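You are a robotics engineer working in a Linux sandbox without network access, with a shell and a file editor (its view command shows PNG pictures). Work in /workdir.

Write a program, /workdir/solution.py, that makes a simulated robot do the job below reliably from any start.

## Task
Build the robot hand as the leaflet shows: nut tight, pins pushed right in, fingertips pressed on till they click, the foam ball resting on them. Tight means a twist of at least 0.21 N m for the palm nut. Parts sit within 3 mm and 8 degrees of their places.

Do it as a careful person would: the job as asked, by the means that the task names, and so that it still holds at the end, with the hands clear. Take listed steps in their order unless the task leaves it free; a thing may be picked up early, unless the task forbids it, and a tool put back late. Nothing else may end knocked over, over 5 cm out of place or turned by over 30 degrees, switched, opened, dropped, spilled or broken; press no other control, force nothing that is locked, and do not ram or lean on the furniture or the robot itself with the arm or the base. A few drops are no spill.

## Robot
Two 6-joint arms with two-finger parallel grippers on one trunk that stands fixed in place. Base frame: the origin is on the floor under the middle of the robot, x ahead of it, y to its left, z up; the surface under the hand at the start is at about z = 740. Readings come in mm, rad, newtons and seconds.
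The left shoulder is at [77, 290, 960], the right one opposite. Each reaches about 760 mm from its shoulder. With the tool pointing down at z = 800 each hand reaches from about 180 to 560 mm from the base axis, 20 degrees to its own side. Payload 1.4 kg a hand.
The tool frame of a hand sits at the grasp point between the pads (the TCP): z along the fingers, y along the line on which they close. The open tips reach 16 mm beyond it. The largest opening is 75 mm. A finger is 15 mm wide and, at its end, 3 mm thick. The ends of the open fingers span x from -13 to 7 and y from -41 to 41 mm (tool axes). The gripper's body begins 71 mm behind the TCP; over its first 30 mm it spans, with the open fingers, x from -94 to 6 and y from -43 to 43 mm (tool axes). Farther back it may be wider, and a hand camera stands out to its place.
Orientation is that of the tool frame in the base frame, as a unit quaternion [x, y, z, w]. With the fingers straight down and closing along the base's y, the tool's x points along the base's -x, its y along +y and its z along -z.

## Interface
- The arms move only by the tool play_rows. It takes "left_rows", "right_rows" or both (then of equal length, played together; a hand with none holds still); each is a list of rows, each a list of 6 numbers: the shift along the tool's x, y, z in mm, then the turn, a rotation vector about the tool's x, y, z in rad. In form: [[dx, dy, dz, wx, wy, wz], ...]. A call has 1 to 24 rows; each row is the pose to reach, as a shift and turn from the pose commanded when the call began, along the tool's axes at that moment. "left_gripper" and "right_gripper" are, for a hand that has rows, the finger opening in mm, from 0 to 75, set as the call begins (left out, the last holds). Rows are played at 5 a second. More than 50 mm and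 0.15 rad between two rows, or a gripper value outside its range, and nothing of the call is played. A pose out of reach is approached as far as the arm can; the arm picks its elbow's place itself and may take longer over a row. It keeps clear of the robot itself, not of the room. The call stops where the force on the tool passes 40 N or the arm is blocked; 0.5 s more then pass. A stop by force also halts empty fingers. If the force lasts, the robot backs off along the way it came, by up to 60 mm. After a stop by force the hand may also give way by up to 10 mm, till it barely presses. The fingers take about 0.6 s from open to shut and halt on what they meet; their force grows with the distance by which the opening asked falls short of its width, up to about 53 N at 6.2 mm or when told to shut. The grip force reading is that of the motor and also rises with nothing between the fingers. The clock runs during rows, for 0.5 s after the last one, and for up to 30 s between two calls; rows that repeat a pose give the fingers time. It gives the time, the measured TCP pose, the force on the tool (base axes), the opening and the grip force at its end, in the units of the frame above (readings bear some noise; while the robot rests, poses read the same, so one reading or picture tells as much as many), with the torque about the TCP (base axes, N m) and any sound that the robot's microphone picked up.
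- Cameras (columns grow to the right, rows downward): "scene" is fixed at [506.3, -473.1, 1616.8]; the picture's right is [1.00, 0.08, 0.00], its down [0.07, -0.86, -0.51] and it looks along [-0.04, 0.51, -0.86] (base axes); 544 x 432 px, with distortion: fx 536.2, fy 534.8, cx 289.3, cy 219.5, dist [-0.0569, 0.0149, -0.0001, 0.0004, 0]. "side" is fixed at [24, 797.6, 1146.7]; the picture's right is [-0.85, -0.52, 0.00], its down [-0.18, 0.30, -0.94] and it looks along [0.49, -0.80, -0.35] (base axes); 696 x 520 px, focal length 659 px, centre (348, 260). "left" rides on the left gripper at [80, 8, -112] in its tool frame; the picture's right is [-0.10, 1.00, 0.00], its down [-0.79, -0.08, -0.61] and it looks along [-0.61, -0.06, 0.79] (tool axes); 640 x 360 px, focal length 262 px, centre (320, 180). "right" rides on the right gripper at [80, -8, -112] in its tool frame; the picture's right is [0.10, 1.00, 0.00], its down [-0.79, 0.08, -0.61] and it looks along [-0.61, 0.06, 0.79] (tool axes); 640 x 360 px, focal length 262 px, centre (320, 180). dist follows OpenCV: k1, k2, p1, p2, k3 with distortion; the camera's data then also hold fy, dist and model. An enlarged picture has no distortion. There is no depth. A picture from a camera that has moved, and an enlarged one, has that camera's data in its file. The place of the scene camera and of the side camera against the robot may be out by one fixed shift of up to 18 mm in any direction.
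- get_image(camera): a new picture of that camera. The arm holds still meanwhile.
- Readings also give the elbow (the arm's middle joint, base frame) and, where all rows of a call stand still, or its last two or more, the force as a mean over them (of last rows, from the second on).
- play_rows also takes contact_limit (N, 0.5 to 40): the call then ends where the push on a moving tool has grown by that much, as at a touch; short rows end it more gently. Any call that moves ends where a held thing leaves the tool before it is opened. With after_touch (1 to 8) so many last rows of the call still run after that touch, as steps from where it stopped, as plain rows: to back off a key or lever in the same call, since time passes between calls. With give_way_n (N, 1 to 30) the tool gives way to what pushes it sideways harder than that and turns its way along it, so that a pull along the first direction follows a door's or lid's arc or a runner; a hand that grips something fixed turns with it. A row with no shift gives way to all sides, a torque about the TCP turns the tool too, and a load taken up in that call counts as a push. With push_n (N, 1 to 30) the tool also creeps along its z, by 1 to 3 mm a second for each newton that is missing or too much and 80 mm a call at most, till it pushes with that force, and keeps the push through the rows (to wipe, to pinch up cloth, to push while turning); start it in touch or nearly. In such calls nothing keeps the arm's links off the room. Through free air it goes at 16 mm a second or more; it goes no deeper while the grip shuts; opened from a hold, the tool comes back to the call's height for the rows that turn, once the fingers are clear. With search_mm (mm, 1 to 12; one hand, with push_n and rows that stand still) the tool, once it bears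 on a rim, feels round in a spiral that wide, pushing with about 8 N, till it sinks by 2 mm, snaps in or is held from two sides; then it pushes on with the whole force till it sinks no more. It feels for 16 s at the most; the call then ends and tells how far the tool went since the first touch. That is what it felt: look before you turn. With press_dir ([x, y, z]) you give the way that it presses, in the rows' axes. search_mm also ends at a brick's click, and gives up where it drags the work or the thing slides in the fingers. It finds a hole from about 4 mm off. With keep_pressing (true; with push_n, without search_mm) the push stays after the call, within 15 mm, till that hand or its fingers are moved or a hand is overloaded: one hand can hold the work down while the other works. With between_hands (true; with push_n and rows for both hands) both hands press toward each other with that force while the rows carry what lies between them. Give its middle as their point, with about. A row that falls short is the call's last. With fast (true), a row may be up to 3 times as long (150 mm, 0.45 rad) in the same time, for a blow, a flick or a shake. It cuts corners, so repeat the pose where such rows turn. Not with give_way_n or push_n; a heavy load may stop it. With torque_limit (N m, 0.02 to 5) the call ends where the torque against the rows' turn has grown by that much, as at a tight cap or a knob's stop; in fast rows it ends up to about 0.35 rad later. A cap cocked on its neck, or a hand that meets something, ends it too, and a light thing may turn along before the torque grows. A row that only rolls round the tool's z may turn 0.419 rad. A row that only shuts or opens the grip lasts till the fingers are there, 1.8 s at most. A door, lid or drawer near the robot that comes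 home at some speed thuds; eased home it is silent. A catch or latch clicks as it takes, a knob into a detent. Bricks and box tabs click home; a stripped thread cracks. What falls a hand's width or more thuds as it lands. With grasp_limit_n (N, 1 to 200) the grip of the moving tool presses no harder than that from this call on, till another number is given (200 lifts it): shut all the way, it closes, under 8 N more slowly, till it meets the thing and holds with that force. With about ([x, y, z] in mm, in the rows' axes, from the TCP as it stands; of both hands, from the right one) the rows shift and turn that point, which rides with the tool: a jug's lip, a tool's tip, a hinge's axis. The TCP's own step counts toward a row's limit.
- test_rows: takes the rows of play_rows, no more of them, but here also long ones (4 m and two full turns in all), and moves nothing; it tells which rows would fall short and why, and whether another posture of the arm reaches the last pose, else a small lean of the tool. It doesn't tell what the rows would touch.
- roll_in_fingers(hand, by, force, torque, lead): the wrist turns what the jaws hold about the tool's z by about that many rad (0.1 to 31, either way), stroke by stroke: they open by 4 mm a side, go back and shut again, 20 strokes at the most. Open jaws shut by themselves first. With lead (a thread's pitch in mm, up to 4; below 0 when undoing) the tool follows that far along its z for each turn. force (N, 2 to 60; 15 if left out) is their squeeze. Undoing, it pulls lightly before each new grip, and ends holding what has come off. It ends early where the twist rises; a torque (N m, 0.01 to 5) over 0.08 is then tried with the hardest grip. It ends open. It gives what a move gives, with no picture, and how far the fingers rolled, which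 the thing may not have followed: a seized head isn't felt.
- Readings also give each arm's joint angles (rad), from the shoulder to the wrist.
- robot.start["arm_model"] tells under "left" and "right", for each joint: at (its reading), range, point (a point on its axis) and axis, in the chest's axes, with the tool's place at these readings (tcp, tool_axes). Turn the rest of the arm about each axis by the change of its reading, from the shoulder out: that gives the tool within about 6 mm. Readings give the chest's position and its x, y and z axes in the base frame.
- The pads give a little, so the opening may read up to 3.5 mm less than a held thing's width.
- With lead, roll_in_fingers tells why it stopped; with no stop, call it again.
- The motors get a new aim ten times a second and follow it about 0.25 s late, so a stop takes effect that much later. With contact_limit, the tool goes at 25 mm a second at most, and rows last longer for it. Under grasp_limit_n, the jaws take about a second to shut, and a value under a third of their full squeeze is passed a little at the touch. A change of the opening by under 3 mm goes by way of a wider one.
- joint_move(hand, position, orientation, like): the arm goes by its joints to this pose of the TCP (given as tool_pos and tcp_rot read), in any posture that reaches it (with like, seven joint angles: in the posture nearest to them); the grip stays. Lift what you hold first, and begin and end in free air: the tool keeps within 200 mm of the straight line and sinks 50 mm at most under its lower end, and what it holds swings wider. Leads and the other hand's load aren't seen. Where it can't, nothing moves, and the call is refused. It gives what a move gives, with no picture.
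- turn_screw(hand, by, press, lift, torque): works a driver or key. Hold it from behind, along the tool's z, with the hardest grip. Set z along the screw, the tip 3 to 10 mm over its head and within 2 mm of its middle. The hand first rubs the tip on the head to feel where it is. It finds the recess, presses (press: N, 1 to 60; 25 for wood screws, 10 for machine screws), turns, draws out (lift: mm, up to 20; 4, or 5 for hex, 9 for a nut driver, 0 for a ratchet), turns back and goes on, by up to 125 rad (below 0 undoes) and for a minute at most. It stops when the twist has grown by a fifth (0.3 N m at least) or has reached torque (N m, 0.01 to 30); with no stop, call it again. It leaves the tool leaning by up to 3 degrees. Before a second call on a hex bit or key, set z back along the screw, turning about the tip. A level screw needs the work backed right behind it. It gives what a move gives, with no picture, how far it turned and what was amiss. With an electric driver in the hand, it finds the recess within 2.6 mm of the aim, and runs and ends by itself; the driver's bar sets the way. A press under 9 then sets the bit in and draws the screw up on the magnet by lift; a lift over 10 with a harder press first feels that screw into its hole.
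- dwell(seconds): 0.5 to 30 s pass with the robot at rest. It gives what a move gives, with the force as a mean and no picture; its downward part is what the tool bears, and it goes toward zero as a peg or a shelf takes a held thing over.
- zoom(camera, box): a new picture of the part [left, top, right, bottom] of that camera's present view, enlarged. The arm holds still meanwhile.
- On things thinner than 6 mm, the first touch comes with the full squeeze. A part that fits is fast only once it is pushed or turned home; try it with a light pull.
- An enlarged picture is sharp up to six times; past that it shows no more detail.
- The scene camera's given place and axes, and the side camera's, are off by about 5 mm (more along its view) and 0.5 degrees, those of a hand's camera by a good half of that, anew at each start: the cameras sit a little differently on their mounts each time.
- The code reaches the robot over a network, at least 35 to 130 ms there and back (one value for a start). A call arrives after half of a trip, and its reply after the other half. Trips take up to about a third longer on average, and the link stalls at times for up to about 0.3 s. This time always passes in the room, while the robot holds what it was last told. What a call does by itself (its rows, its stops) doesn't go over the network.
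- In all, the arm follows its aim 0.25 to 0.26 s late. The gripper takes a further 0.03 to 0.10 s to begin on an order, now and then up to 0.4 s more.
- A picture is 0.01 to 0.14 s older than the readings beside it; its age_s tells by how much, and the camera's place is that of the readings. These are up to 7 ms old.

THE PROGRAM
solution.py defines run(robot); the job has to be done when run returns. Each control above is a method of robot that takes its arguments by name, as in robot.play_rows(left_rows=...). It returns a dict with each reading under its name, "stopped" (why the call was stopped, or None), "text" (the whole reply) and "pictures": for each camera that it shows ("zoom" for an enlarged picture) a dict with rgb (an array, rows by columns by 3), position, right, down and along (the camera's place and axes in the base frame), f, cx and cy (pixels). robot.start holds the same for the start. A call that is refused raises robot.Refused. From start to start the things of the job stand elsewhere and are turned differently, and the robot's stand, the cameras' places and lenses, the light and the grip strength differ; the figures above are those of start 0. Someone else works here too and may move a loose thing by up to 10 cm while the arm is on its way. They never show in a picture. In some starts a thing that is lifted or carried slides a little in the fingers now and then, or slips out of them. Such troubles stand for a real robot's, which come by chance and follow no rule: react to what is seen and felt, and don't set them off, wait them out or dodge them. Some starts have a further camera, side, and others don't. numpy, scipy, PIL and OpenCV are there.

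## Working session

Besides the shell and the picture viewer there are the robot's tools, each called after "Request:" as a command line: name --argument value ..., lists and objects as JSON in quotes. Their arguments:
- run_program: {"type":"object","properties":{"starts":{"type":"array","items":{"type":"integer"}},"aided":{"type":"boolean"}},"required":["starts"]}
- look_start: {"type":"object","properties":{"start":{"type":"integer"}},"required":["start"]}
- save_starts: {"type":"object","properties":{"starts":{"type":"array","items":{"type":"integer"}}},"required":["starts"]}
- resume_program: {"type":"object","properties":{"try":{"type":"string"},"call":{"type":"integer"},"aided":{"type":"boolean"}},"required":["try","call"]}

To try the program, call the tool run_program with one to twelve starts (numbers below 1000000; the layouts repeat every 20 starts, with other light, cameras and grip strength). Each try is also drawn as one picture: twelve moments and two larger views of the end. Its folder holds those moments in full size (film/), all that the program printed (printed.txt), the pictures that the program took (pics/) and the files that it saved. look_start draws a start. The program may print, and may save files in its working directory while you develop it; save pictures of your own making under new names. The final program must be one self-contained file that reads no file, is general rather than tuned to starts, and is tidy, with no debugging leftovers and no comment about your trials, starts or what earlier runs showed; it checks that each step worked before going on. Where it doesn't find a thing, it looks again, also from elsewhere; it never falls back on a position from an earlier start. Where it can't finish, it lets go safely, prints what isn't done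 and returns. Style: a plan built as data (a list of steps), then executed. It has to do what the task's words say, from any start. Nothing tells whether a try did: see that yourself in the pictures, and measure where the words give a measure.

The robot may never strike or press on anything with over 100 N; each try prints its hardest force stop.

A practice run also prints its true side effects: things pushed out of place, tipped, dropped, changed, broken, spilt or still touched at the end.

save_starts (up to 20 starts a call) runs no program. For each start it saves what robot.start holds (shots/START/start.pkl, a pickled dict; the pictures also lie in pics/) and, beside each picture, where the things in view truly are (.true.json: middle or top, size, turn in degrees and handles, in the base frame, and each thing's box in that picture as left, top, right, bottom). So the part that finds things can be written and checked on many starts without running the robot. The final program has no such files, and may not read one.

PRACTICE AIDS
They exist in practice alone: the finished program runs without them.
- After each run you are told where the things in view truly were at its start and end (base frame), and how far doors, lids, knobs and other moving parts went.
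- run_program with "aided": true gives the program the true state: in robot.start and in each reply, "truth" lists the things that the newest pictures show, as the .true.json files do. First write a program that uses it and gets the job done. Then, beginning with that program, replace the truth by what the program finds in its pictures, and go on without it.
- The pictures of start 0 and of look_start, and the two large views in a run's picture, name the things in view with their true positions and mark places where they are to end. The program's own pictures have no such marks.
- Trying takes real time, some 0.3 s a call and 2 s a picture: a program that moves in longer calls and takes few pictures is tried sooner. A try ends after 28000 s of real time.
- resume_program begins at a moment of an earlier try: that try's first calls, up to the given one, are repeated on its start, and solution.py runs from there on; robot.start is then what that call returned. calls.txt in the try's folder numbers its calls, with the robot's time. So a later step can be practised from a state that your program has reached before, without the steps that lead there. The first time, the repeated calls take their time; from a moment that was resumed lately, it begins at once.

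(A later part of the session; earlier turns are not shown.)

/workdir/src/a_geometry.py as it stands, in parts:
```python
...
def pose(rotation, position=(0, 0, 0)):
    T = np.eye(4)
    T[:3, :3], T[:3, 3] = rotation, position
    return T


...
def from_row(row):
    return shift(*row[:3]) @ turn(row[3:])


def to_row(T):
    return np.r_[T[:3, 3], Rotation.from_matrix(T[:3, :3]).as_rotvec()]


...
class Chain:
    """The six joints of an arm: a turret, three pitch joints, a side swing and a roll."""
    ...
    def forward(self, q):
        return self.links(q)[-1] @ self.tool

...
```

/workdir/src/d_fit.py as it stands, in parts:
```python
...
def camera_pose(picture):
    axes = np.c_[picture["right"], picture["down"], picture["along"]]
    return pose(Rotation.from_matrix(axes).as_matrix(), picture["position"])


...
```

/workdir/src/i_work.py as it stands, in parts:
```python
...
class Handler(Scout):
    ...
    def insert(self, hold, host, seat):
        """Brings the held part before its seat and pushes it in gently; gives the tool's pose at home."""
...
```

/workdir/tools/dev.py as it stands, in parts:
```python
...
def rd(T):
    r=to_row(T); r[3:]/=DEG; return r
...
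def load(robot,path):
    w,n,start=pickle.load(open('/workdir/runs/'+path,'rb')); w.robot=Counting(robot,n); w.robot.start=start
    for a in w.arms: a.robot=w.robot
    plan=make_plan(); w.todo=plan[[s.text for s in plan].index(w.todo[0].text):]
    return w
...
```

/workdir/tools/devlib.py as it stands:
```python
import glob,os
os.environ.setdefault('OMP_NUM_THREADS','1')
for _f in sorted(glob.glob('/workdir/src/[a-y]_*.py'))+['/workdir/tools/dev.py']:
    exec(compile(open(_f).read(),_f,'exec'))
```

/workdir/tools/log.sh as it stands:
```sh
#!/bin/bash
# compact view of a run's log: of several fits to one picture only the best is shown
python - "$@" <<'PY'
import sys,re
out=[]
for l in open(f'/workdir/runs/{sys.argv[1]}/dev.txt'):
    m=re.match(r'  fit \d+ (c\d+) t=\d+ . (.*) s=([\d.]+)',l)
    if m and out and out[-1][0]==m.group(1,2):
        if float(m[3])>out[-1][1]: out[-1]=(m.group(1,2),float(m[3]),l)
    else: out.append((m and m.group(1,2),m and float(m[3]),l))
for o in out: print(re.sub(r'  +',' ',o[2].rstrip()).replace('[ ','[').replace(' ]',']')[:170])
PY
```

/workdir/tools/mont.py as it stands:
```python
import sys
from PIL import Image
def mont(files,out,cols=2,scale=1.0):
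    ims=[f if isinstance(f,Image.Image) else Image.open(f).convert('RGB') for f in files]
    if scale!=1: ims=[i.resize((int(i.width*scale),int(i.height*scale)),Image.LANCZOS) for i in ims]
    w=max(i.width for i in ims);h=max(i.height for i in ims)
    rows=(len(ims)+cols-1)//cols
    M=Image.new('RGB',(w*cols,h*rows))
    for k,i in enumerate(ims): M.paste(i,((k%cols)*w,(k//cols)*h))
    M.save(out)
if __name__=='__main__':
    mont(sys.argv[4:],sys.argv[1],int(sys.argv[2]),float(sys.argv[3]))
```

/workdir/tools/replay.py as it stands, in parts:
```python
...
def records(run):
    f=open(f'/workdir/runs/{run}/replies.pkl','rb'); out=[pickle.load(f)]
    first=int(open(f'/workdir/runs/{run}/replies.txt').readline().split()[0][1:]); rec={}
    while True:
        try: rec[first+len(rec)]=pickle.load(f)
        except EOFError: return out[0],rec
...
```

View /workdir/v/m.png

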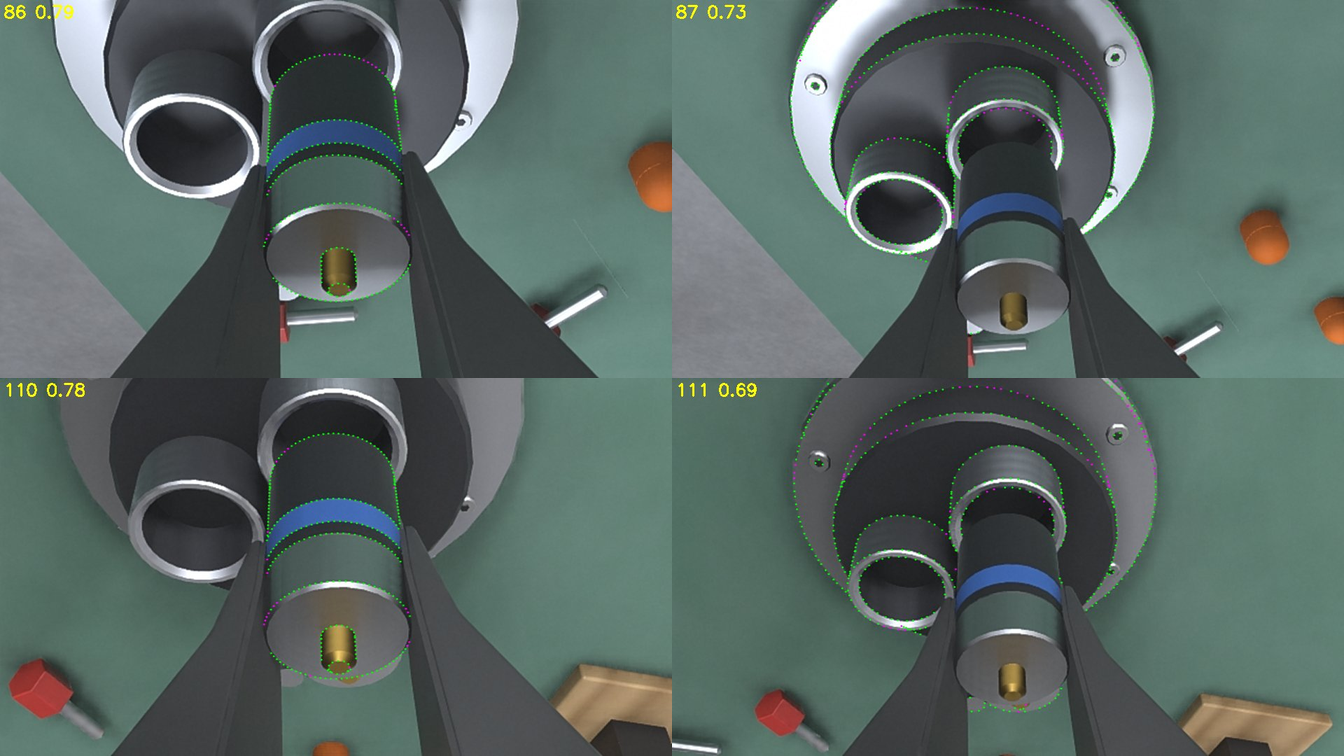

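```bash
cd /workdir && tools/log.sh 022_start32 | grep -B24 -m1 "does not go in" | cut -c1-175; tools/log.sh 022_start29 | grep -B22 -m1 "does not go in" | cut -c1-175
```

```text
 call 421 play_rows stopped in row 14 (left hand): the torque grew by the amount asked; the commanded pose is now the measured one {}
 fit 183 c433 t=682 l wrist base+4 s=0.66 n=323 d=[0.5 0.3 -0.3] r=[0.1 -0.2 0.1] z=-0.3 tilt=[-0.2 -0.1]
 fit 184 c433 t=682 l palm nut s=0.82 n=180 d=[0.2 0. -0.3] r=[0.1 -0. 0.] z=79.2 tilt=[-0.2 0.2]
 inspect palm nut -0.29
=== saved after tighten the palm nut t=682 cpu=52 433
=== saved after number the sockets t=682 cpu=52 433
 fit 192 c437 t=696 r finger s=0.66 n=402 d=[2.2 3. 0.7] r=[0.1 0. 0.6] z=9.8 tilt=[-2.7 0.]
 fit 193 c440 t=698 r finger s=0.59 n=392 d=[-0.5 1.2 -0.4] r=[0.4 -0.3 -0.6] z=9.5 tilt=[-3. -0.3]
 pick finger r lean 11 open 34 cost 0.02 w=13.0 at [564. -147.8]
 fit 194 c446 t=709 r finger* s=0.65 n=353 d=[0.9 1.6 0.2] r=[0.3 0. 0.4] z=129.1 tilt=[-0. 0.5]
 fit 195 c447 t=709 r wrist base+5 s=0.84 n=215 d=[-4.1 1.7 -0.3] r=[-0. 0.3 0.3] z=-0.3 tilt=[0.3 0.]
 fit 196 c449 t=711 r finger* s=0.66 n=353 d=[0.6 1.8 0.4] r=[0.4 0.1 0.3] z=116.0 tilt=[0.4 0.3]
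 fit 197 c450 t=711 r palm plate+5 s=0.81 n=214 d=[-0. -0.2 -0.8] r=[0.1 -0.1 -0.3] z=70.7 tilt=[0.3 0.4]
 press c459 aim 19 False at 22.5 side=[-0.9 0.4 0.] push 4.0 F=[0.6, 0.2, 4.8]
 fit 198 c461 t=730 r finger* s=0.66 n=353 d=[0.3 1.8 0.6] r=[-0.2 0.1 -0.6] z=124.8 tilt=[0.6 0.9]
 fit 199 c462 t=730 r wrist base+5 s=0.85 n=237 d=[0.5 -1.3 -0.5] r=[-0.1 0.3 -0.2] z=-0.5 tilt=[0.3 0.1]
 fit 200 c466 t=733 r finger* s=0.66 n=353 d=[0.9 1.6 0.4] r=[0.1 0.1 -0.] z=115.1 tilt=[0.6 0.8]
 fit 201 c467 t=733 r palm plate+5 s=0.81 n=240 d=[1.2 -0.6 -0.7] r=[0.1 -0.1 -0.3] z=70.5 tilt=[0.3 0.4]
 press c474 aim 19 False at 22.3 side=[0.2 0.2 -0.] push 4.0 F=[0.5, 0.1, 5.0]
 fit 202 c476 t=751 r finger* s=0.66 n=352 d=[0.9 1.3 0.9] r=[-0. 0.2 -0.2] z=126.4 tilt=[0.5 0.1]
 fit 203 c477 t=751 r wrist base+5 s=0.85 n=215 d=[0.6 0.1 -0.5] r=[-0.1 0.2 0.] z=-0.5 tilt=[0.2 0.1]
 fit 204 c482 t=755 r finger* s=0.66 n=353 d=[1.3 1.4 0.7] r=[0.1 0. 0.5] z=116.9 tilt=[0.4 0.2]
 fit 205 c483 t=755 r palm plate+5 s=0.80 n=215 d=[0. 0.2 -0.6] r=[0.2 0. -0.2] z=70.7 tilt=[0.3 0.3]
 press c492 aim 19 False at 22.4 side=[0.4 1.4 -0.] push 4.0 F=[0.4, -0.7, 4.7]
!!! setback the finger does not go in insert < g < mount < mount_finger < work
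 fit 88 c219 t=359 l motor s=0.69 n=312 d=[-0.4 1.8 -0.2] r=[4.7 -2. 0.7] z=-1.7 tilt=[-2.1 -5.]
 fit 89 c222 t=361 l motor s=0.50 n=350 d=[-0.5 0.3 -0.2] r=[-0.4 1.2 -0.6] z=-1.9 tilt=[-1. -4.6]
 pick motor l lean 22 open 46 cost 0.15 w=25.2 at [506.5 299.1]
 fit 90 c230 t=377 l motor* s=0.78 n=277 d=[0.2 -0.7 1.6] r=[4.2 -1.2 0.1] z=81.9 tilt=[-2. -3.9]
 fit 91 c231 t=377 l wrist base s=0.83 n=389 d=[-0.3 1.9 1.4] r=[0.1 0.1 0.2] z=1.4 tilt=[0.1 -0.1]
 fit 92 c233 t=378 l motor* s=0.78 n=277 d=[0.6 -0.4 0.3] r=[-0.2 -0. 0.] z=60.6 tilt=[0.1 -0.4]
 fit 93 c234 t=378 l wrist base s=0.78 n=378 d=[0.4 -0. 0.2] r=[0.2 -0.1 -0.] z=1.6 tilt=[0. -0.3]
 press c238 aim 12 True at 5.9 side=[-1.5 -0.9 -0.] push 2.0 F=[0.5, 0.2, -1.2]
 press c240 aim 0 True at -1.4 side=[-1.2 -1.1 -0.] push 2.0 F=[-0.2, 0.3, 2.3]
 fit 95 c242 t=387 l motor* s=0.65 n=216 d=[-0. -6. -3.7] r=[-14.6 1.2 0.3] z=26.9 tilt=[1.5 14.5]
 fit 96 c244 t=390 l motor* s=0.69 n=250 d=[0.6 -0.4 0.4] r=[-0.5 -0.2 0.2] z=65.3 tilt=[1.7 14.3]
 fit 97 c245 t=390 l wrist base s=0.80 n=389 d=[0.5 0. 1.9] r=[0.2 -0. 0.] z=1.9 tilt=[-0. -0.2]
 fit 98 c249 t=393 l motor* s=0.72 n=251 d=[0.4 -0.3 -0.3] r=[0.4 0.1 0.1] z=60.8 tilt=[0.2 -0.6]
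 fit 99 c250 t=393 l wrist base s=0.69 n=352 d=[-1. -1.6 -0.2] r=[-0. 0.1 -0.3] z=1.6 tilt=[0.1 -0.2]
 press c253 aim 12 True at 9.5 side=[-0.6 -1.9 -0.] push 2.0 F=[0.7, -0.5, 0.6]
 press c258 aim 0 False at 7.5 side=[-0.3 -2. -0.] push 4.0 F=[-0.3, -1.6, 6.4]
 fit 101 c260 t=413 l motor* s=0.69 n=246 d=[0.8 -0.5 -0.7] r=[-0.2 -0.1 0.2] z=67.6 tilt=[0.2 -0.6]
 fit 102 c261 t=413 l wrist base s=0.78 n=364 d=[-0.3 -1. 2.2] r=[0. 0. -0.1] z=2.2 tilt=[0. -0.]
 fit 103 c264 t=415 l motor* s=0.74 n=265 d=[0.7 -0.4 -0.9] r=[0. -0.1 0.1] z=60.2 tilt=[0. -0.1]
 fit 104 c265 t=415 l wrist base s=0.70 n=365 d=[0.6 1. -0.1] r=[0.1 0. 0.1] z=2.1 tilt=[0. -0.1]
 press c269 aim 12 True at 8.2 side=[0.3 -0.7 -0.] push 2.0 F=[-0.9, -0.4, 1.7]
 press c274 aim 0 False at 6.5 side=[-0.2 -1.4 -0.] push 4.0 F=[-1.1, -1.5, 6.6]
!!! setback the motor does not go in insert < g < mount < work
```

```bash
cd /workdir && python tools/mont.py v/m.png 2 0.75 runs/022_start32/fit/200.jpg runs/022_start32/fit/201.jpg runs/022_start29/fit/092.jpg runs/022_start29/fit/095.jpg runs/022_start29/fit/098.jpg runs/022_start29/fit/089.jpg
```

```text
(no output)
```

View /workdir/v/m.png

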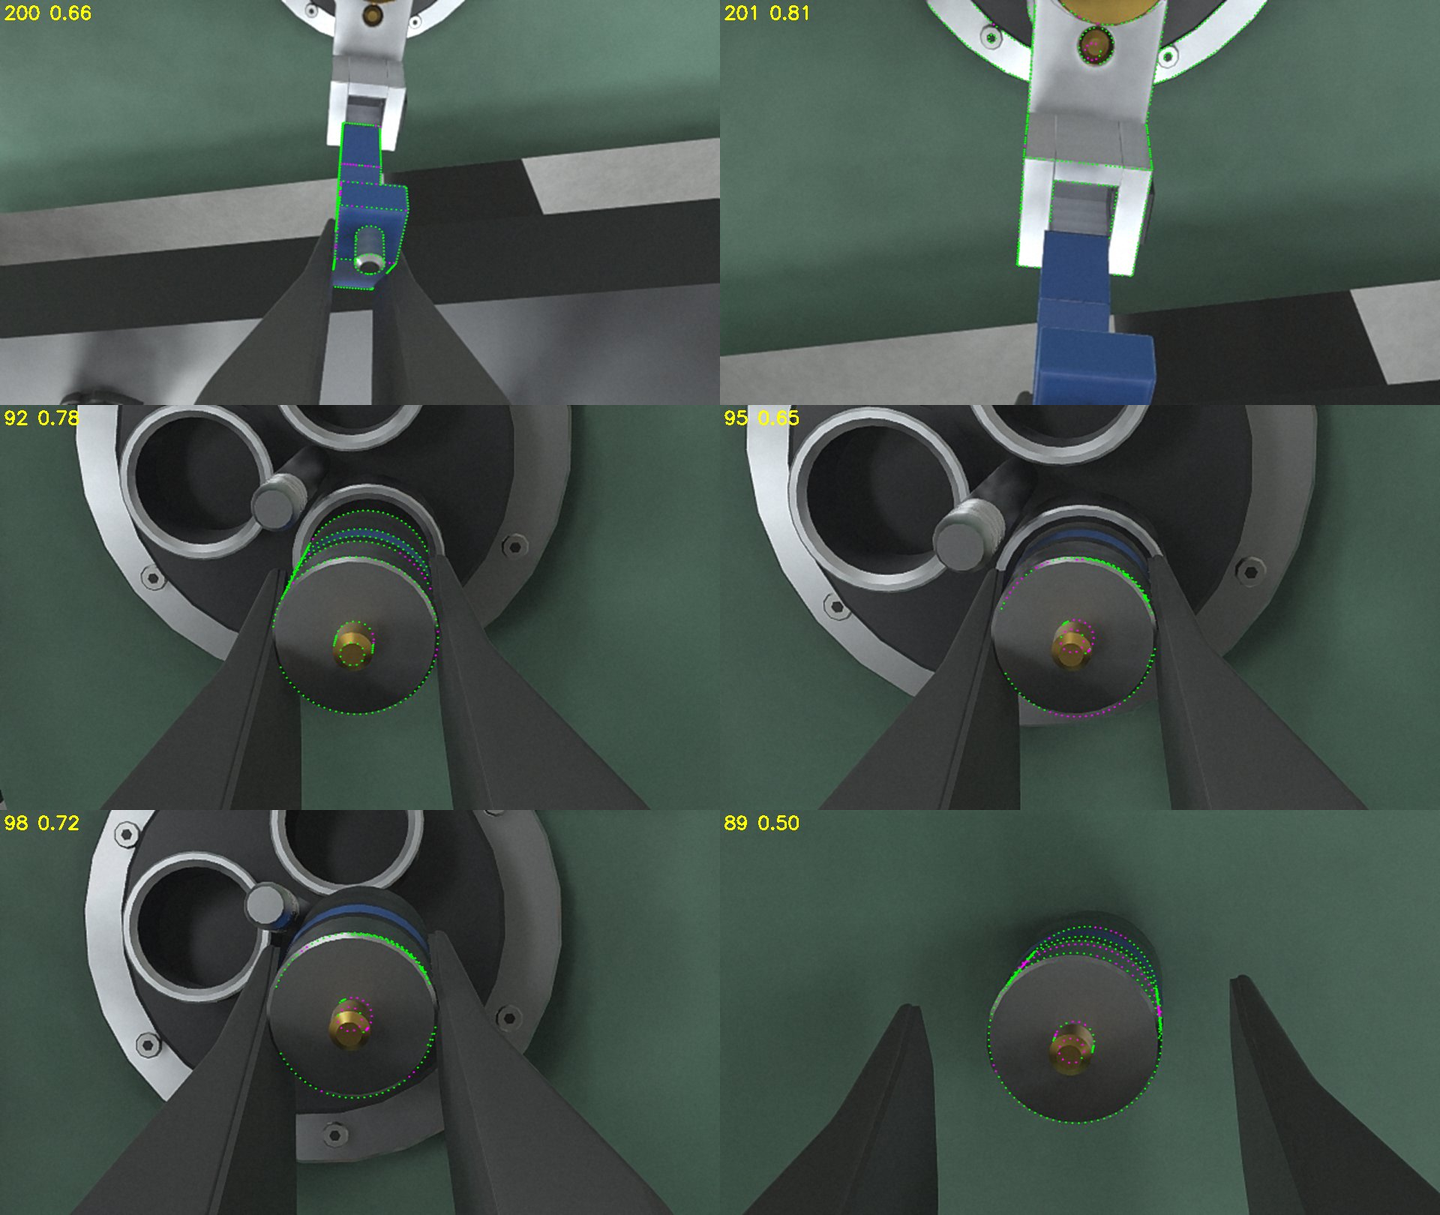

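```bash
cd /workdir && cat > /tmp/m.py <<'E'
import sys; sys.path.insert(0,'tools')
from devlib import *
import glob
for k in sys.argv[1:]:
    f=max(glob.glob(f'runs/022_start{k}/state_*.pkl'),key=lambda s:int(s.split('_')[-1][:-4]))
    w,n,start=pickle.load(open(f,'rb'))
    for a in w.arms:
        m=np.array(a.mounts); med=np.median(m[:9],0)
        d=np.array([rd(from_row(r)@inv(from_row(med))) for r in m])
        print(k,a.side,len(m),'median all',np.median(d,0),'sd',d.std(0))
        if k=='32' and a.side=='right': print(d)
E
python /tmp/m.py 32 24 33 34 35 36 37 38
```

```text
32 left 72 median all [-0.   0.1  0.1  0.  -0.   0. ] sd [0.3 0.4 0.3 0.  0.1 0. ]
32 right 19 median all [-0.3 -0.3 -0.4  0.  -0.   0. ] sd [0.5 0.7 0.5 0.  0.1 0. ]
[[-0.   0.  -0.4  0.1 -0.  -0.1]
 [-0.   0.  -0.4 -0.  -0.   0. ]
 [-0.   0.  -0.4 -0.  -0.   0. ]
 [-0.   0.  -0.4 -0.  -0.  -0. ]
 [-0.4 -0.8  0.3  0.   0.  -0. ]
 [ 0.6  0.2  0.   0.   0.  -0.1]
 [-0.3  0.2  0.3 -0.   0.  -0. ]
 [-1.2 -0.8  0.2  0.  -0.   0. ]
 [-1.  -1.8  0.1  0.1 -0.1  0. ]
 [-0.1 -1.6  0.   0.  -0.1  0. ]
 [-0.5 -0.3 -0.5  0.  -0.  -0. ]
 [-1.  -1.4 -1.1 -0.  -0.1  0.1]
 [-0.6 -0.3 -0.9  0.   0.   0. ]
 [-0.5 -1.1 -0.9  0.1 -0.   0. ]
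 [-0.2  0.2 -0.5  0.1 -0.1  0. ]
 [ 0.  -0.1  1.  -0.   0.1  0. ]
 [-0.2 -1.9 -0.5  0.1 -0.1  0. ]
 [-1.1 -0.5 -0.4 -0.  -0.1 -0. ]
 [-0.4 -0.6 -0.5  0.  -0.1  0. ]]
24 left 127 median all [-0.2  0.2  0.  -0.  -0.   0. ] sd [0.3 0.4 0.3 0.1 0.1 0.1]
24 right 69 median all [-0.4 -0.  -0.2 -0.  -0.  -0. ] sd [0.5 0.5 0.3 0.1 0.1 0.1]
33 left 111 median all [-0.  -0.  -0.  -0.1 -0.  -0. ] sd [0.3 0.3 0.2 0.1 0.1 0.1]
33 right 88 median all [ 0.2 -0.3  0.3  0.   0.   0. ] sd [0.7 0.7 0.3 0.1 0.1 0.1]
34 left 132 median all [ 0.1  0.  -0.1 -0.  -0.  -0. ] sd [0.3 0.3 0.2 0.1 0.1 0.1]
34 right 57 median all [ 1.   0.3 -0.1 -0.   0.1  0. ] sd [0.5 0.7 0.2 0.1 0.1 0.1]
35 left 66 median all [ 0.1  0.  -0.  -0.   0.1  0. ] sd [0.3 0.3 0.2 0.  0.1 0. ]
35 right 31 median all [-0.4  0.1 -0.  -0.   0.  -0. ] sd [0.7 0.4 0.2 0.1 0.  0. ]
36 left 72 median all [-0.1 -0.2 -0.2 -0.  -0.  -0. ] sd [0.4 0.3 0.3 0.1 0.1 0.1]
36 right 28 median all [ 0.2 -0.   0.3 -0.   0.   0. ] sd [0.5 0.7 0.4 0.1 0.1 0.1]
37 left 68 median all [-0.1  0.1  0.   0.   0.  -0. ] sd [0.2 0.3 0.2 0.  0.1 0.1]
37 right 22 median all [-0.2 -0.  -0.  -0.  -0.   0. ] sd [0.4 0.6 0.3 0.1 0.1 0.1]
38 left 114 median all [-0.  -0.1  0.   0.   0.  -0. ] sd [0.4 0.3 0.2 0.1 0.1 0.1]
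38 right 64 median all [ 0.4 -0.6  0.2  0.   0.  -0. ] sd [0.7 0.6 0.5 0.1 0.1 0.1]
```

```bash
cd /workdir && cat > /tmp/m.py <<'E'
import sys; sys.path.insert(0,'tools')
from replay import *
np.set_printoptions(precision=2)
start,rec=records(sys.argv[1]); side=sys.argv[2]
def P(r): return pose(Rotation.from_quat(r[side+'_tcp_rot']).as_matrix(),r[side+'_tool_pos'])
m0=inv(P(start))@camera_pose(start['pictures'][side]); print(to_row(m0))
m0[:3,3]=(80,-8 if side=='right' else 8,-112)
last=P(start)
for n,(name,k,r) in rec.items():
    if side+'_tool_pos' in r: last=P(r)
    if int(sys.argv[3])<=n<=int(sys.argv[4]):
        if r['pictures'] and k.get('camera')==side:
            p=next(iter(r['pictures'].values())); T=camera_pose(p)@inv(m0); print(n,name,T[:3,3],(T-last)[:3,3],rd(T@inv(last))[3:],p.get('age_s'))
        elif side+'_rows' in k: print(n,name,last[:3,3],r['clock'],len(k[side+'_rows']),r[side+'_joint angles'])
E
python /tmp/m.py 022_start32 right 434 485
```

```text
[  79.81   -7.03 -111.75   -0.53   -0.48    1.41]
435 play_rows [ 482.4 -415.7 1065.4] 692.4 14 [-0.269, 0.387, 0.0, 1.054, 1.173, 1.581, 0.054]
436 play_rows [ 549.1 -150.6  885. ] 695.8 14 [0.295, 0.958, 0.0, 0.787, 1.119, 1.599, 0.119]
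437 zoom [ 549.87 -149.43  884.71] [ 0.77  1.17 -0.29] [ 0.1  -0.01 -0.05] 0.039
438 play_rows [ 551.3 -147.9  840.4] 697.4 4 [0.297, 0.984, 0.0, 0.916, 0.965, 1.592, 0.117]
439 play_rows [ 551.2 -146.3  835.8] 698.3 1 [0.302, 0.997, 0.0, 0.909, 0.965, 1.595, 0.117]
440 zoom [ 551.95 -145.45  836.15] [0.75 0.85 0.35] [ 0.12 -0.04 -0.05] 0.05
441 play_rows [ 552.1 -146.1  818. ] 699.5 2 [0.298, 1.007, 0.0, 0.963, 0.897, 1.592, 0.127]
442 play_rows [ 551.3 -144.9  817.6] 700.7 1 [0.304, 1.007, 0.0, 0.963, 0.897, 1.595, 0.127]
443 play_rows [ 551.  -144.4  828.9] 702.0 3 [0.304, 1.005, 0.0, 0.923, 0.944, 1.595, 0.127]
444 play_rows [ 550.9 -144.9  879.3] 703.6 5 [0.304, 0.997, 0.0, 0.738, 1.14, 1.595, 0.127]
445 play_rows [270.4  88.  939.4] 709.1 24 [1.093, 0.668, 0.0, 1.072, 1.421, 1.368, -1.82]
446 zoom [270.64  88.72 939.11] [ 0.24  0.72 -0.29] [-0.09  0.1  -0.05] 0.024
447 zoom [270.6   88.55 938.94] [ 0.2   0.55 -0.46] [-0.14  0.13 -0.05] 0.051
448 play_rows [266.5  90.  926.2] 710.8 3 [1.1, 0.67, 0.0, 1.121, 1.374, 1.361, -1.817]
449 zoom [266.89  90.83 926.12] [ 0.39  0.83 -0.08] [ 0.11  0.14 -0.09] 0.029
450 zoom [266.87  90.72 926.34] [0.37 0.72 0.14] [ 0.12  0.15 -0.08] 0.042
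451 play_rows [266.8  91.1 918.4] 712.4 3 [1.1, 0.672, 0.0, 1.15, 1.339, 1.361, -1.808]
452 play_rows [266.4  90.3 915.8] 713.2 1 [1.101, 0.67, 0.0, 1.161, 1.332, 1.361, -1.808]
453 play_rows [266.3  90.7 915.7] 714.0 1 [1.101, 0.672, 0.0, 1.157, 1.333, 1.361, -1.808]
454 play_rows [266.6  90.9 916.8] 714.9 1 [1.101, 0.672, 0.0, 1.154, 1.335, 1.361, -1.808]
455 play_rows [266.4  91.6 912.2] 716.5 5 [1.101, 0.67, 0.0, 1.176, 1.311, 1.361, -1.808]
456 play_rows [265.8  91.1 911.4] 717.5 2 [1.103, 0.672, 0.0, 1.178, 1.311, 1.363, -1.806]
457 play_rows [266.   91.3 911.6] 722.2 20 [1.103, 0.668, 0.0, 1.182, 1.306, 1.361, -1.803]
458 play_rows [266.1  91.3 911.3] 723.2 2 [1.103, 0.667, 0.0, 1.185, 1.304, 1.361, -1.805]
459 play_rows [265.9  91.6 911.3] 727.9 20 [1.103, 0.67, 0.0, 1.178, 1.307, 1.361, -1.803]
460 play_rows [266.8  92.1 934.8] 730.1 8 [1.101, 0.689, 0.0, 1.054, 1.424, 1.36, -1.808]
461 zoom [266.86  93.   935.02] [0.06 0.9  0.22] [ 0.1   0.1  -0.07] 0.042
462 zoom [266.97  93.02 935.01] [0.17 0.92 0.21] [ 0.11  0.09 -0.07] 0.046
463 play_rows [266.3  90.9 922.4] 731.5 2 [1.1, 0.681, 0.0, 1.119, 1.372, 1.358, -1.822]
464 play_rows [266.9  89.8 923.5] 732.4 1 [1.098, 0.682, 0.0, 1.114, 1.381, 1.36, -1.826]
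465 play_rows [267.   90.5 925.5] 733.2 1 [1.098, 0.677, 0.0, 1.11, 1.381, 1.36, -1.824]
466 zoom [267.66  91.25 925.45] [ 0.66  0.75 -0.05] [ 0.08  0.12 -0.04] 0.026
467 zoom [267.66  91.26 925.45] [ 0.66  0.76 -0.05] [ 0.08  0.12 -0.04] 0.039
468 play_rows [266.9  89.9 919.4] 734.8 3 [1.1, 0.663, 0.0, 1.161, 1.337, 1.36, -1.82]
469 play_rows [267.1  89.6 917. ] 735.6 1 [1.098, 0.663, 0.0, 1.169, 1.326, 1.36, -1.82]
470 play_rows [268.   90.6 912. ] 737.3 5 [1.098, 0.661, 0.0, 1.192, 1.299, 1.36, -1.82]
471 play_rows [267.7  89.9 911.5] 738.4 2 [1.096, 0.653, 0.0, 1.206, 1.288, 1.356, -1.822]
472 play_rows [268.   90.  911.8] 743.1 20 [1.094, 0.653, 0.0, 1.208, 1.286, 1.354, -1.824]
473 play_rows [268.2  89.9 911.7] 744.1 2 [1.093, 0.653, 0.0, 1.206, 1.288, 1.353, -1.822]
474 play_rows [267.9  90.  911.4] 748.7 20 [1.094, 0.653, 0.0, 1.206, 1.288, 1.353, -1.82]
475 play_rows [268.   90.7 936.6] 751.0 8 [1.096, 0.665, 0.0, 1.087, 1.401, 1.356, -1.82]
476 zoom [268.51  91.07 936.94] [0.51 0.37 0.34] [-0.04  0.13 -0.11] 0.037
477 zoom [268.87  91.12 937.11] [0.87 0.42 0.51] [ 0.03  0.09 -0.14] 0.031
478 play_rows [269.2  89.7 924.9] 752.6 2 [1.093, 0.665, 0.0, 1.133, 1.36, 1.356, -1.829]
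479 play_rows [268.8  91.5 928.1] 753.5 1 [1.1, 0.663, 0.0, 1.126, 1.361, 1.367, -1.829]
480 play_rows [268.5  90.2 928.5] 754.3 1 [1.098, 0.665, 0.0, 1.122, 1.37, 1.365, -1.829]
481 play_rows [267.7  89.8 927.2] 755.1 1 [1.096, 0.663, 0.0, 1.127, 1.368, 1.36, -1.831]
482 zoom [268.32  90.44 927.06] [ 0.62  0.64 -0.14] [-0.08  0.05  0.02] 0.04
483 zoom [268.31  90.43 927.06] [ 0.61  0.63 -0.14] [-0.09  0.05  0.02] 0.044
484 play_rows [268.9  90.  921.4] 756.7 3 [1.094, 0.665, 0.0, 1.148, 1.344, 1.36, -1.824]
485 play_rows [268.8  89.4 916.1] 757.5 1 [1.094, 0.665, 0.0, 1.169, 1.325, 1.36, -1.819]
```

```bash
cd /workdir && cat > /tmp/m.py <<'E'
import sys; sys.path.insert(0,'tools')
from replay import *
np.set_printoptions(precision=2)
start,rec=records(sys.argv[1])
for side in ('left','right'):
    ch=Chain(start['arm_model'][side],np.array(start['chest position']))
    def P(r): return pose(Rotation.from_quat(r[side+'_tcp_rot']).as_matrix(),r[side+'_tool_pos'])
    def F(r): return ch.forward(np.array(r[side+'_joint angles'])[Chain.USED])
    last=start; A=[]
    for n,(name,k,r) in rec.items():
        if side+'_tool_pos' in r: last=r
        if r['pictures'] and k.get('camera')==side:
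            A.append((n,P(last),F(last),camera_pose(next(iter(r['pictures'].values())))))
    m=from_row(np.median([to_row(inv(p)@c) for n,p,f,c in A],0)); print(side,to_row(m))
    for n,p,f,c in A[:: max(1,len(A)//22)]: print(n,'tcp-fk',(p-f)[:3,3],'cam-fk',(c@inv(m)-f)[:3,3],'cam-tcp',(c@inv(m)-p)[:3,3])
E
python /tmp/m.py 022_start32
```

```text
left [  80.08    7.73 -111.26   -0.5    -0.55    1.6 ]
2 tcp-fk [-0.1  -0.13 -0.33] cam-fk [-0.15 -0.25 -0.22] cam-tcp [-0.05 -0.13  0.11]
25 tcp-fk [ 0.28  0.11 -0.11] cam-fk [ 0.38 -0.21 -0.29] cam-tcp [ 0.1  -0.32 -0.18]
31 tcp-fk [-0.54 -0.15 -0.38] cam-fk [-0.65 -0.33 -0.35] cam-tcp [-0.12 -0.18  0.03]
37 tcp-fk [-0.04 -0.23 -0.04] cam-fk [-0.23 -0.6  -0.44] cam-tcp [-0.19 -0.37 -0.41]
66 tcp-fk [ 0.15 -0.1   0.09] cam-fk [ 0.28 -0.09  0.13] cam-tcp [0.13 0.   0.04]
71 tcp-fk [ 0.05 -0.17 -0.23] cam-fk [ 0.11 -0.52 -0.13] cam-tcp [ 0.06 -0.35  0.1 ]
88 tcp-fk [ 0.09 -0.32  0.23] cam-fk [ 0.12 -0.23 -0.12] cam-tcp [ 0.03  0.09 -0.34]
106 tcp-fk [-0.04  0.64 -0.2 ] cam-fk [-0.34  1.14 -1.52] cam-tcp [-0.3   0.5  -1.32]
149 tcp-fk [ 0.2  -0.11  0.15] cam-fk [ 0.11 -0.47  0.31] cam-tcp [-0.09 -0.36  0.16]
164 tcp-fk [ 0.24  0.68 -0.17] cam-fk [ 0.05  0.34 -0.29] cam-tcp [-0.19 -0.34 -0.12]
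170 tcp-fk [-0.12 -0.17  0.24] cam-fk [ 0.12 -0.46  0.2 ] cam-tcp [ 0.24 -0.28 -0.04]
193 tcp-fk [0.23 0.01 0.32] cam-fk [ 0.07 -0.08  0.17] cam-tcp [-0.17 -0.09 -0.15]
206 tcp-fk [ 0.22 -0.69  0.2 ] cam-fk [-0.07 -0.59  0.4 ] cam-tcp [-0.29  0.1   0.2 ]
222 tcp-fk [-0.01  0.07 -0.11] cam-fk [-0.14  0.41 -0.25] cam-tcp [-0.13  0.34 -0.14]
234 tcp-fk [0.17 0.05 0.39] cam-fk [ 0.04 -0.09 -0.  ] cam-tcp [-0.13 -0.14 -0.39]
239 tcp-fk [-0.1  -0.02 -0.2 ] cam-fk [ 0.05 -0.21 -0.12] cam-tcp [ 0.15 -0.19  0.09]
256 tcp-fk [-0.29  0.24 -0.06] cam-fk [-0.56  0.    0.  ] cam-tcp [-0.27 -0.24  0.07]
266 tcp-fk [-0.16  0.07 -0.43] cam-fk [ 0.29  1.02 -0.8 ] cam-tcp [ 0.46  0.95 -0.37]
280 tcp-fk [ 0.42 -0.56  0.58] cam-fk [ 0.11 -0.71  0.3 ] cam-tcp [-0.31 -0.16 -0.28]
289 tcp-fk [ 0.34 -0.01  0.03] cam-fk [0.25 0.09 0.24] cam-tcp [-0.09  0.1   0.21]
300 tcp-fk [-0.55  0.14  0.  ] cam-fk [-0.5   0.13 -0.07] cam-tcp [ 0.05 -0.01 -0.07]
315 tcp-fk [ 0.14 -0.54  0.26] cam-fk [-0.16  0.26 -0.55] cam-tcp [-0.31  0.8  -0.8 ]
327 tcp-fk [0.04 0.18 0.03] cam-fk [ 0.3   0.23 -0.36] cam-tcp [ 0.27  0.05 -0.39]
331 tcp-fk [-0.43 -0.12 -0.03] cam-fk [-0.54  0.03 -0.05] cam-tcp [-0.11  0.15 -0.02]
346 tcp-fk [ 0.09 -0.19 -0.41] cam-fk [ 0.24 -0.17 -0.3 ] cam-tcp [0.15 0.01 0.12]
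right [  79.82   -8.2  -111.8    -0.53   -0.48    1.42]
8 tcp-fk [ 0.05  0.25 -0.42] cam-fk [-0.04  1.43 -0.55] cam-tcp [-0.09  1.18 -0.13]
10 tcp-fk [ 0.05  0.35 -0.42] cam-fk [-0.04  1.54 -0.55] cam-tcp [-0.09  1.19 -0.13]
12 tcp-fk [ 0.15  0.35 -0.42] cam-fk [ 0.06  1.54 -0.55] cam-tcp [-0.09  1.19 -0.13]
41 tcp-fk [ 0.12  0.32 -0.59] cam-fk [ 0.26  1.1  -1.05] cam-tcp [ 0.14  0.78 -0.46]
43 tcp-fk [0.73 0.03 1.06] cam-fk [0.89 1.58 1.37] cam-tcp [0.16 1.55 0.31]
45 tcp-fk [ 0.1  -0.06  0.18] cam-fk [-0.02  1.43  0.8 ] cam-tcp [-0.12  1.49  0.62]
47 tcp-fk [-0.03 -0.38 -0.52] cam-fk [ 0.45  0.85 -0.18] cam-tcp [0.48 1.23 0.34]
49 tcp-fk [ 0.22 -0.35 -0.27] cam-fk [0.93 0.6  0.11] cam-tcp [0.71 0.95 0.39]
51 tcp-fk [0.12 0.44 0.51] cam-fk [0.51 0.95 0.33] cam-tcp [ 0.39  0.51 -0.19]
125 tcp-fk [-0.01  0.49  0.02] cam-fk [-0.07  1.42  0.04] cam-tcp [-0.06  0.93  0.01]
127 tcp-fk [-0.24 -0.03 -0.18] cam-fk [0.79 0.26 0.25] cam-tcp [1.03 0.29 0.43]
136 tcp-fk [0.12 0.66 0.13] cam-fk [0.12 1.68 0.47] cam-tcp [0.   1.01 0.35]
176 tcp-fk [ 0.03  0.27 -0.41] cam-fk [0.19 0.55 0.02] cam-tcp [0.17 0.28 0.43]
178 tcp-fk [ 0.26 -0.    0.37] cam-fk [0.99 1.12 0.45] cam-tcp [0.73 1.12 0.07]
180 tcp-fk [-0.08  0.22  0.14] cam-fk [-0.44  1.91 -0.33] cam-tcp [-0.37  1.69 -0.47]
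182 tcp-fk [ 0.13 -0.28 -0.34] cam-fk [ 0.53  0.3  -0.27] cam-tcp [0.4  0.58 0.07]
184 tcp-fk [ 0.33 -0.28 -0.24] cam-fk [ 0.38  0.92 -0.21] cam-tcp [0.05 1.2  0.03]
186 tcp-fk [0.22 0.1  0.21] cam-fk [-0.    0.68  0.3 ] cam-tcp [-0.22  0.58  0.09]
437 tcp-fk [-0.1   0.26 -0.38] cam-fk [ 0.34  1.6  -0.61] cam-tcp [ 0.43  1.34 -0.23]
440 tcp-fk [-0.05 -0.44 -0.32] cam-fk [0.37 0.59 0.09] cam-tcp [0.42 1.02 0.41]
446 tcp-fk [ 0.2  -0.06 -0.18] cam-fk [ 0.68  0.37 -0.41] cam-tcp [ 0.48  0.43 -0.22]
447 tcp-fk [ 0.2  -0.06 -0.18] cam-fk [ 0.63  0.19 -0.58] cam-tcp [ 0.44  0.25 -0.39]
449 tcp-fk [ 0.12  0.05 -0.13] cam-fk [ 0.74  0.59 -0.14] cam-tcp [ 0.62  0.54 -0.01]
450 tcp-fk [ 0.12  0.05 -0.13] cam-fk [0.72 0.48 0.08] cam-tcp [0.6  0.43 0.21]
461 tcp-fk [-0.26 -0.31 -0.44] cam-fk [ 0.03  0.3  -0.15] cam-tcp [0.29 0.61 0.29]
462 tcp-fk [-0.26 -0.31 -0.44] cam-fk [ 0.15  0.31 -0.16] cam-tcp [0.4  0.63 0.28]
466 tcp-fk [-0.39 -0.02 -0.67] cam-fk [ 0.5   0.44 -0.65] cam-tcp [0.9  0.46 0.02]
467 tcp-fk [-0.39 -0.02 -0.67] cam-fk [ 0.5   0.44 -0.65] cam-tcp [0.9  0.47 0.02]
476 tcp-fk [ 0.09 -0.29 -0.42] cam-fk [ 0.84 -0.22 -0.02] cam-tcp [0.75 0.08 0.41]
477 tcp-fk [ 0.09 -0.29 -0.42] cam-fk [ 1.2  -0.17  0.15] cam-tcp [1.11 0.13 0.57]
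482 tcp-fk [-0.35 -0.23 -0.58] cam-fk [ 0.51  0.12 -0.66] cam-tcp [ 0.86  0.35 -0.08]
483 tcp-fk [-0.35 -0.23 -0.58] cam-fk [ 0.5   0.11 -0.65] cam-tcp [ 0.85  0.33 -0.07]
```

```bash
cd /workdir && cat > /tmp/m.py <<'E'
import sys; sys.path.insert(0,'tools')
from replay import *
np.set_printoptions(precision=2)
for run in sys.argv[1:]:
  start,rec=records('022_start'+run)
  for side in ('left','right'):
    ch=Chain(start['arm_model'][side],np.array(start['chest position']))
    def P(r): return pose(Rotation.from_quat(r[side+'_tcp_rot']).as_matrix(),r[side+'_tool_pos'])
    def F(r): return ch.forward(np.array(r[side+'_joint angles'])[Chain.USED])
    last=start; A=[]; B=[]
    for n,(name,k,r) in rec.items():
        if side+'_tool_pos' in r: last=r
        if side+'_rows' in k: B.append((P(r)-F(r))[:3,3])
        if r['pictures'] and k.get('camera')==side:
            A.append((n,P(last),F(last),camera_pose(next(iter(r['pictures'].values())))))
    for which in (1,2):
        M=np.vstack([np.c_[a[which][:3,:3],np.eye(3)] for a in A]); y=np.concatenate([(a[3]-a[which])[:3,3] for a in A])
        x=np.linalg.lstsq(M,y,rcond=None)[0]; print(run,side,'tcp' if which==1 else 'fk ',x,'mad',1.48*np.median(np.abs(y-M@x).reshape(-1,3),0), 'tcp-fk',np.mean(B,0),np.std(B,0)) 
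E
python /tmp/m.py 32 24 33 34 38
```

```text
32 left tcp [  80.15    7.83 -111.59    0.05   -0.23   -0.38] mad [0.19 0.29 0.26] tcp-fk [-0.04  0.01 -0.08] [0.27 0.26 0.25]
32 left fk  [  80.09    7.81 -111.73   -0.02   -0.24   -0.58] mad [0.25 0.23 0.27] tcp-fk [-0.04  0.01 -0.08] [0.27 0.26 0.25]
32 right tcp [  80.16   -7.84 -111.35    0.57    0.75    0.52] mad [0.25 0.26 0.25] tcp-fk [ 0.05  0.01 -0.13] [0.26 0.28 0.32]
32 right fk  [  80.14   -7.77 -111.09    0.61    0.75    0.57] mad [0.1 0.3 0.5] tcp-fk [ 0.05  0.01 -0.13] [0.26 0.28 0.32]
24 left tcp [  80.      7.84 -111.66    0.11   -0.25   -0.39] mad [0.26 0.22 0.22] tcp-fk [-0.11  0.06 -0.16] [0.27 0.28 0.28]
24 left fk  [  80.      7.9  -111.43   -0.03   -0.17   -0.34] mad [0.24 0.3  0.29] tcp-fk [-0.11  0.06 -0.16] [0.27 0.28 0.28]
24 right tcp [  80.02   -7.82 -111.76   -0.18    0.73    0.05] mad [0.21 0.19 0.23] tcp-fk [-0.12 -0.07 -0.21] [0.27 0.26 0.33]
24 right fk  [  80.07   -7.83 -111.59   -0.26    0.71    0.06] mad [0.33 0.25 0.37] tcp-fk [-0.12 -0.07 -0.21] [0.27 0.26 0.33]
33 left tcp [  80.03    7.8  -111.65   -0.24   -0.19   -0.47] mad [0.21 0.2  0.18] tcp-fk [-0.01 -0.09 -0.13] [0.27 0.26 0.28]
33 left fk  [  80.05    7.85 -111.67   -0.25   -0.33   -0.63] mad [0.21 0.24 0.21] tcp-fk [-0.01 -0.09 -0.13] [0.27 0.26 0.28]
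33 right tcp [  80.05   -7.89 -111.58    0.88    0.31    0.31] mad [0.21 0.24 0.17] tcp-fk [ 0.01 -0.07 -0.1 ] [0.28 0.27 0.29]
33 right fk  [  79.97   -7.81 -111.61    0.89    0.22    0.17] mad [0.27 0.22 0.28] tcp-fk [ 0.01 -0.07 -0.1 ] [0.28 0.27 0.29]
34 left tcp [  80.06    7.82 -111.58   -0.15    0.23   -0.38] mad [0.15 0.2  0.18] tcp-fk [ 0.24 -0.12  0.07] [0.27 0.25 0.25]
34 left fk  [  80.07    7.85 -111.7     0.09    0.11   -0.43] mad [0.25 0.26 0.26] tcp-fk [ 0.24 -0.12  0.07] [0.27 0.25 0.25]
34 right tcp [  79.97   -7.78 -111.48    0.12   -1.06    0.41] mad [0.26 0.22 0.14] tcp-fk [ 0.18 -0.02  0.05] [0.27 0.29 0.31]
34 right fk  [  79.97   -7.87 -111.56    0.24   -0.97    0.39] mad [0.18 0.27 0.22] tcp-fk [ 0.18 -0.02  0.05] [0.27 0.29 0.31]
38 left tcp [  79.98    7.83 -111.57   -0.34   -0.08   -0.41] mad [0.2  0.23 0.19] tcp-fk [-0.1  -0.11  0.11] [0.27 0.27 0.27]
38 left fk  [  79.91    7.82 -111.61   -0.47   -0.2    -0.31] mad [0.19 0.21 0.22] tcp-fk [-0.1  -0.11  0.11] [0.27 0.27 0.27]
38 right tcp [  80.04   -7.88 -111.47    0.99    0.01    0.33] mad [0.21 0.27 0.33] tcp-fk [-0.16 -0.08  0.01] [0.25 0.27 0.33]
38 right fk  [  79.91   -7.87 -111.37    0.81   -0.15    0.42] mad [0.3  0.23 0.46] tcp-fk [-0.16 -0.08  0.01] [0.25 0.27 0.33]
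```

```bash
cd /workdir && grep -H "left the tool" runs/*/dev.txt | grep call | cut -c1-110; for r in runs/*/; do grep -iH "slip\|slid" $r/*.txt 2>/dev/null | grep -v "dev.txt\|replies" | head -2; done | head; ls runs/022_start39
```

```text
runs/019_start0/dev.txt:   call 730 play_rows stopped in row 13 (left hand): the held thing left the tool; the
runs/022_start33/dev.txt:   call 226 play_rows stopped in row 3 (left hand): the held thing left the tool; the
runs/022_start33/dev.txt:   call 620 play_rows stopped in row 10 (right hand): the held thing left the tool; t
runs/022_start34/dev.txt:   call 141 play_rows stopped in row 9 (left hand): the held thing left the tool; the
runs/022_start39/dev.txt:   call 334 play_rows stopped in row 14 (left hand): the held thing left the tool; th
runs/002_start0//printed.txt:{'stopped': None, 'clock': 0.0, 'left_tool_pos': [307.9, 131.7, 994.0], 'left_tcp_rot': [0.0, 1.0, -0.008, 0.003], 'left_wrist_force': [0.3, 0.4, 0.5], 'left_torque': [0.03, -0.02, 0.0], 'left_grip_width': 75.0, 'left_gripper_force': 0.0, 'left_joint angles': [0.518, 0.237, 0.0, 1.503, 1.388, 1.56, 0.517], 'left_elbow': [131.0, 258.9, 1217.1], 'right_tool_pos': [294.8, -156.4, 1021.5], 'right_tcp_rot': [0.001, 1.0, 0.003, -0.002], 'right_wrist_force': [-0.2, -0.3, -0.4], 'right_torque': [-0.02, -0.02, -0.03], 'right_grip_width': 75.0, 'right_gripper_force': 0.0, 'right_joint angles': [0.473, 0.171, 0.0, 1.475, 1.496, 1.566, 0.475], 'right_elbow': [117.9, -270.1, 1220.0], 'chest position': [0.0, 0.0, 960.0], 'chest axes': [[1.0, -0.0004, 0.0], [0.0004, 1.0, 0.0], [0.0, 0.0, 1.0]], 'truth': [{'name': 'wrist base', 'centre': [560.0, 70.0, 787.0], 'size': [124.0, 124.0, 93.0], 'yaw': -113.0, 'tilt': 0, 'foot_top_z': [740.0, 833.0]}, {'name': 'palm plate', 'centre':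 [326.0, 248.0, 755.0], 'size': [131.0, 113.0, 31.0], 'yaw': 83.0, 'tilt': 0, 'foot_top_z': [740.0, 771.0]}, {'name': 'finger motor', 'centre': [504.0, 244.0, 764.0], 'size': [26.0, 26.0, 49.0], 'yaw': 129.0, 'tilt': 0, 'foot_top_z': [740.0, 789.0]}, {'name': 'robot finger', 'centre': [526.0, -141.0, 795.0], 'size': [62.0, 14.0, 95.0], 'yaw': 10.0, 'tilt': 2, 'foot_top_z': [747.0, 844.0]}, {'name': 'knuckle pin', 'centre': [338.0, 3.0, 748.0], 'size': [18.0, 16.0, 44.0], 'yaw': -55.0, 'tilt': 90, 'foot_top_z': [740.0, 756.0]}, {'name': 'finger motor', 'centre': [309.0, 103.0, 764.0], 'size': [26.0, 26.0, 49.0], 'yaw': -2.0, 'tilt': 0, 'foot_top_z': [740.0, 789.0]}, {'name': 'robot finger', 'centre': [536.0, -200.0, 795.0], 'size': [62.0, 14.0, 95.0], 'yaw': 10.0, 'tilt': 2, 'foot_top_z': [747.0, 844.0]}, {'name': 'knuckle pin', 'centre': [290.0, -61.0, 748.0], 'size': [18.0, 16.0, 44.0], 'yaw': -111.0, 'tilt': 90, 'foot_top_z': [740.0, 756.0]}, {'name': 'finger motor', 'centre': [538.0, 376.0, 764.0], 'size': [26.0, 26.0, 49.0], 'yaw': -88.0, 'tilt': 0, 'foot_top_z': [740.0, 789.0]}, {'name': 'robot finger', 'centre': [546.0, -259.0, 795.0], 'size': [62.0, 14.0, 95.0], 'yaw': 10.0, 'tilt': 2, 'foot_top_z': [747.0, 844.0]}, {'name': 'knuckle pin', 'centre': [314.0, -139.0, 748.0], 'size': [18.0, 16.0, 44.0], 'yaw': -114.0, 'tilt': 90, 'foot_top_z': [740.0, 756.0]}, {'name': 'small foam ball', 'centre': [291.0, -276.0, 765.0], 'size': [50.0, 50.0, 50.0], 'yaw': -91.0, 'tilt': 0, 'foot_top_z': [740.0, 790.0]}, {'name': 'fingertip', 'centre': [536.0, -41.0, 750.0], 'size': [16.0, 16.0, 21.0], 'yaw': 130.0, 'tilt': 0, 'foot_top_z': [740.0, 761.0]}, {'name': 'fingertip', 'centre': [442.0, -119.0, 750.0], 'size': [16.0, 16.0, 21.0], 'yaw': 89.0, 'tilt': 0, 'foot_top_z': [740.0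, 761.0]}, {'name': 'fingertip', 'centre': [328.0, -187.0, 750.0], 'size': [16.0, 16.0, 21.0], 'yaw': -76.0, 'tilt': 0, 'foot_top_z': [740.0, 761.0]}, {'name': 'palm nut', 'centre': [418.0, 434.0, 747.0], 'size': [28.0, 28.0, 14.0], 'yaw': 75.0, 'tilt': 0, 'foot_top_z': [740.0, 754.0]}], 'arm_model': {'left': {'at': [0.51766, 0.23719, 0.0, 1.5029, 1.38789, 1.5598, 0.51732], 'range': [[-2.58309, 3.01942], [-1.53589, 2.05949], [0.0, 0.0], [0.03491, 3.05433], [-1.53589, 1.53589], [0.03491, 3.10669], [-2.05949, 2.05949]], 'point': [[60.0, 300.0, -40.9], [77.4, 290.1, 0.0], [77.4, 290.1, 0.0], [131.3, 259.4, 256.6], [349.9, 134.9, 274.5], [385.1, 114.9, 201.0], [351.0, 133.9, 165.2]], 'axis': [[0.0, 0.0, -1.0], [0.4948, 0.869, 0.0], [0.0, 0.0, 0.0], [0.4948, 0.869, 0.0], [0.4948, 0.869, 0.0], [0.8689, -0.4948, 0.0137], [-0.0065, 0.0163, 0.9998]], 'slides': [False, False, False, False, False, False, False], 'tcp': [307.9, 131.7, 33.9], 'tool_axes': [[-1.0, 0.0004, -0.0065], [0.0005, 0.9999, -0.0163], [0.0065, -0.0163, -0.9998]]}, 'right': {'at': [0.47264, 0.17139, 0.0, 1.47428, 1.49662, 1.56556, 0.47403], 'range': [[-2.58309, 3.01942], [-1.53589, 2.05949], [0.0, 0.0], [0.03491, 3.05433], [-1.53589, 1.53589], [0.03491, 3.10669], [-2.05949, 2.05949]], 'point': [[60.0, -300.0, -40.9], [77.8, -290.9, 0.0], [77.8, -290.9, 0.0], [117.9, -270.4, 260.1], [339.4, -157.1, 301.6], [374.6, -139.2, 227.6], [339.3, -157.0, 192.3]], 'axis': [[0.0, 0.0, 1.0], [-0.4553, 0.8904, 0.0], [0.0, 0.0, 0.0], [-0.4553, 0.8904, 0.0], [-0.4553, 0.8904, 0.0], [-0.8904, -0.4553, 0.0007], [-0.0031, 0.0044, -1.0]], 'slides': [False, False, False, False, False, False, False], 'tcp': [294.9, -156.3, 61.4], 'tool_axes': [[-1.0, 0.0014, 0.0031], [0.0014, 1.0, 0.0044], [-0.0031, 0.0044, -1.0]]}}}
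calls.txt
dev.txt
film
film.png
fit
pics
printed.txt
replies.pkl
replies.txt
solution.py
state_137.pkl
state_163.pkl
state_197.pkl
state_23.pkl
state_230.pkl
state_290.pkl
state_323.pkl
state_49.pkl
```

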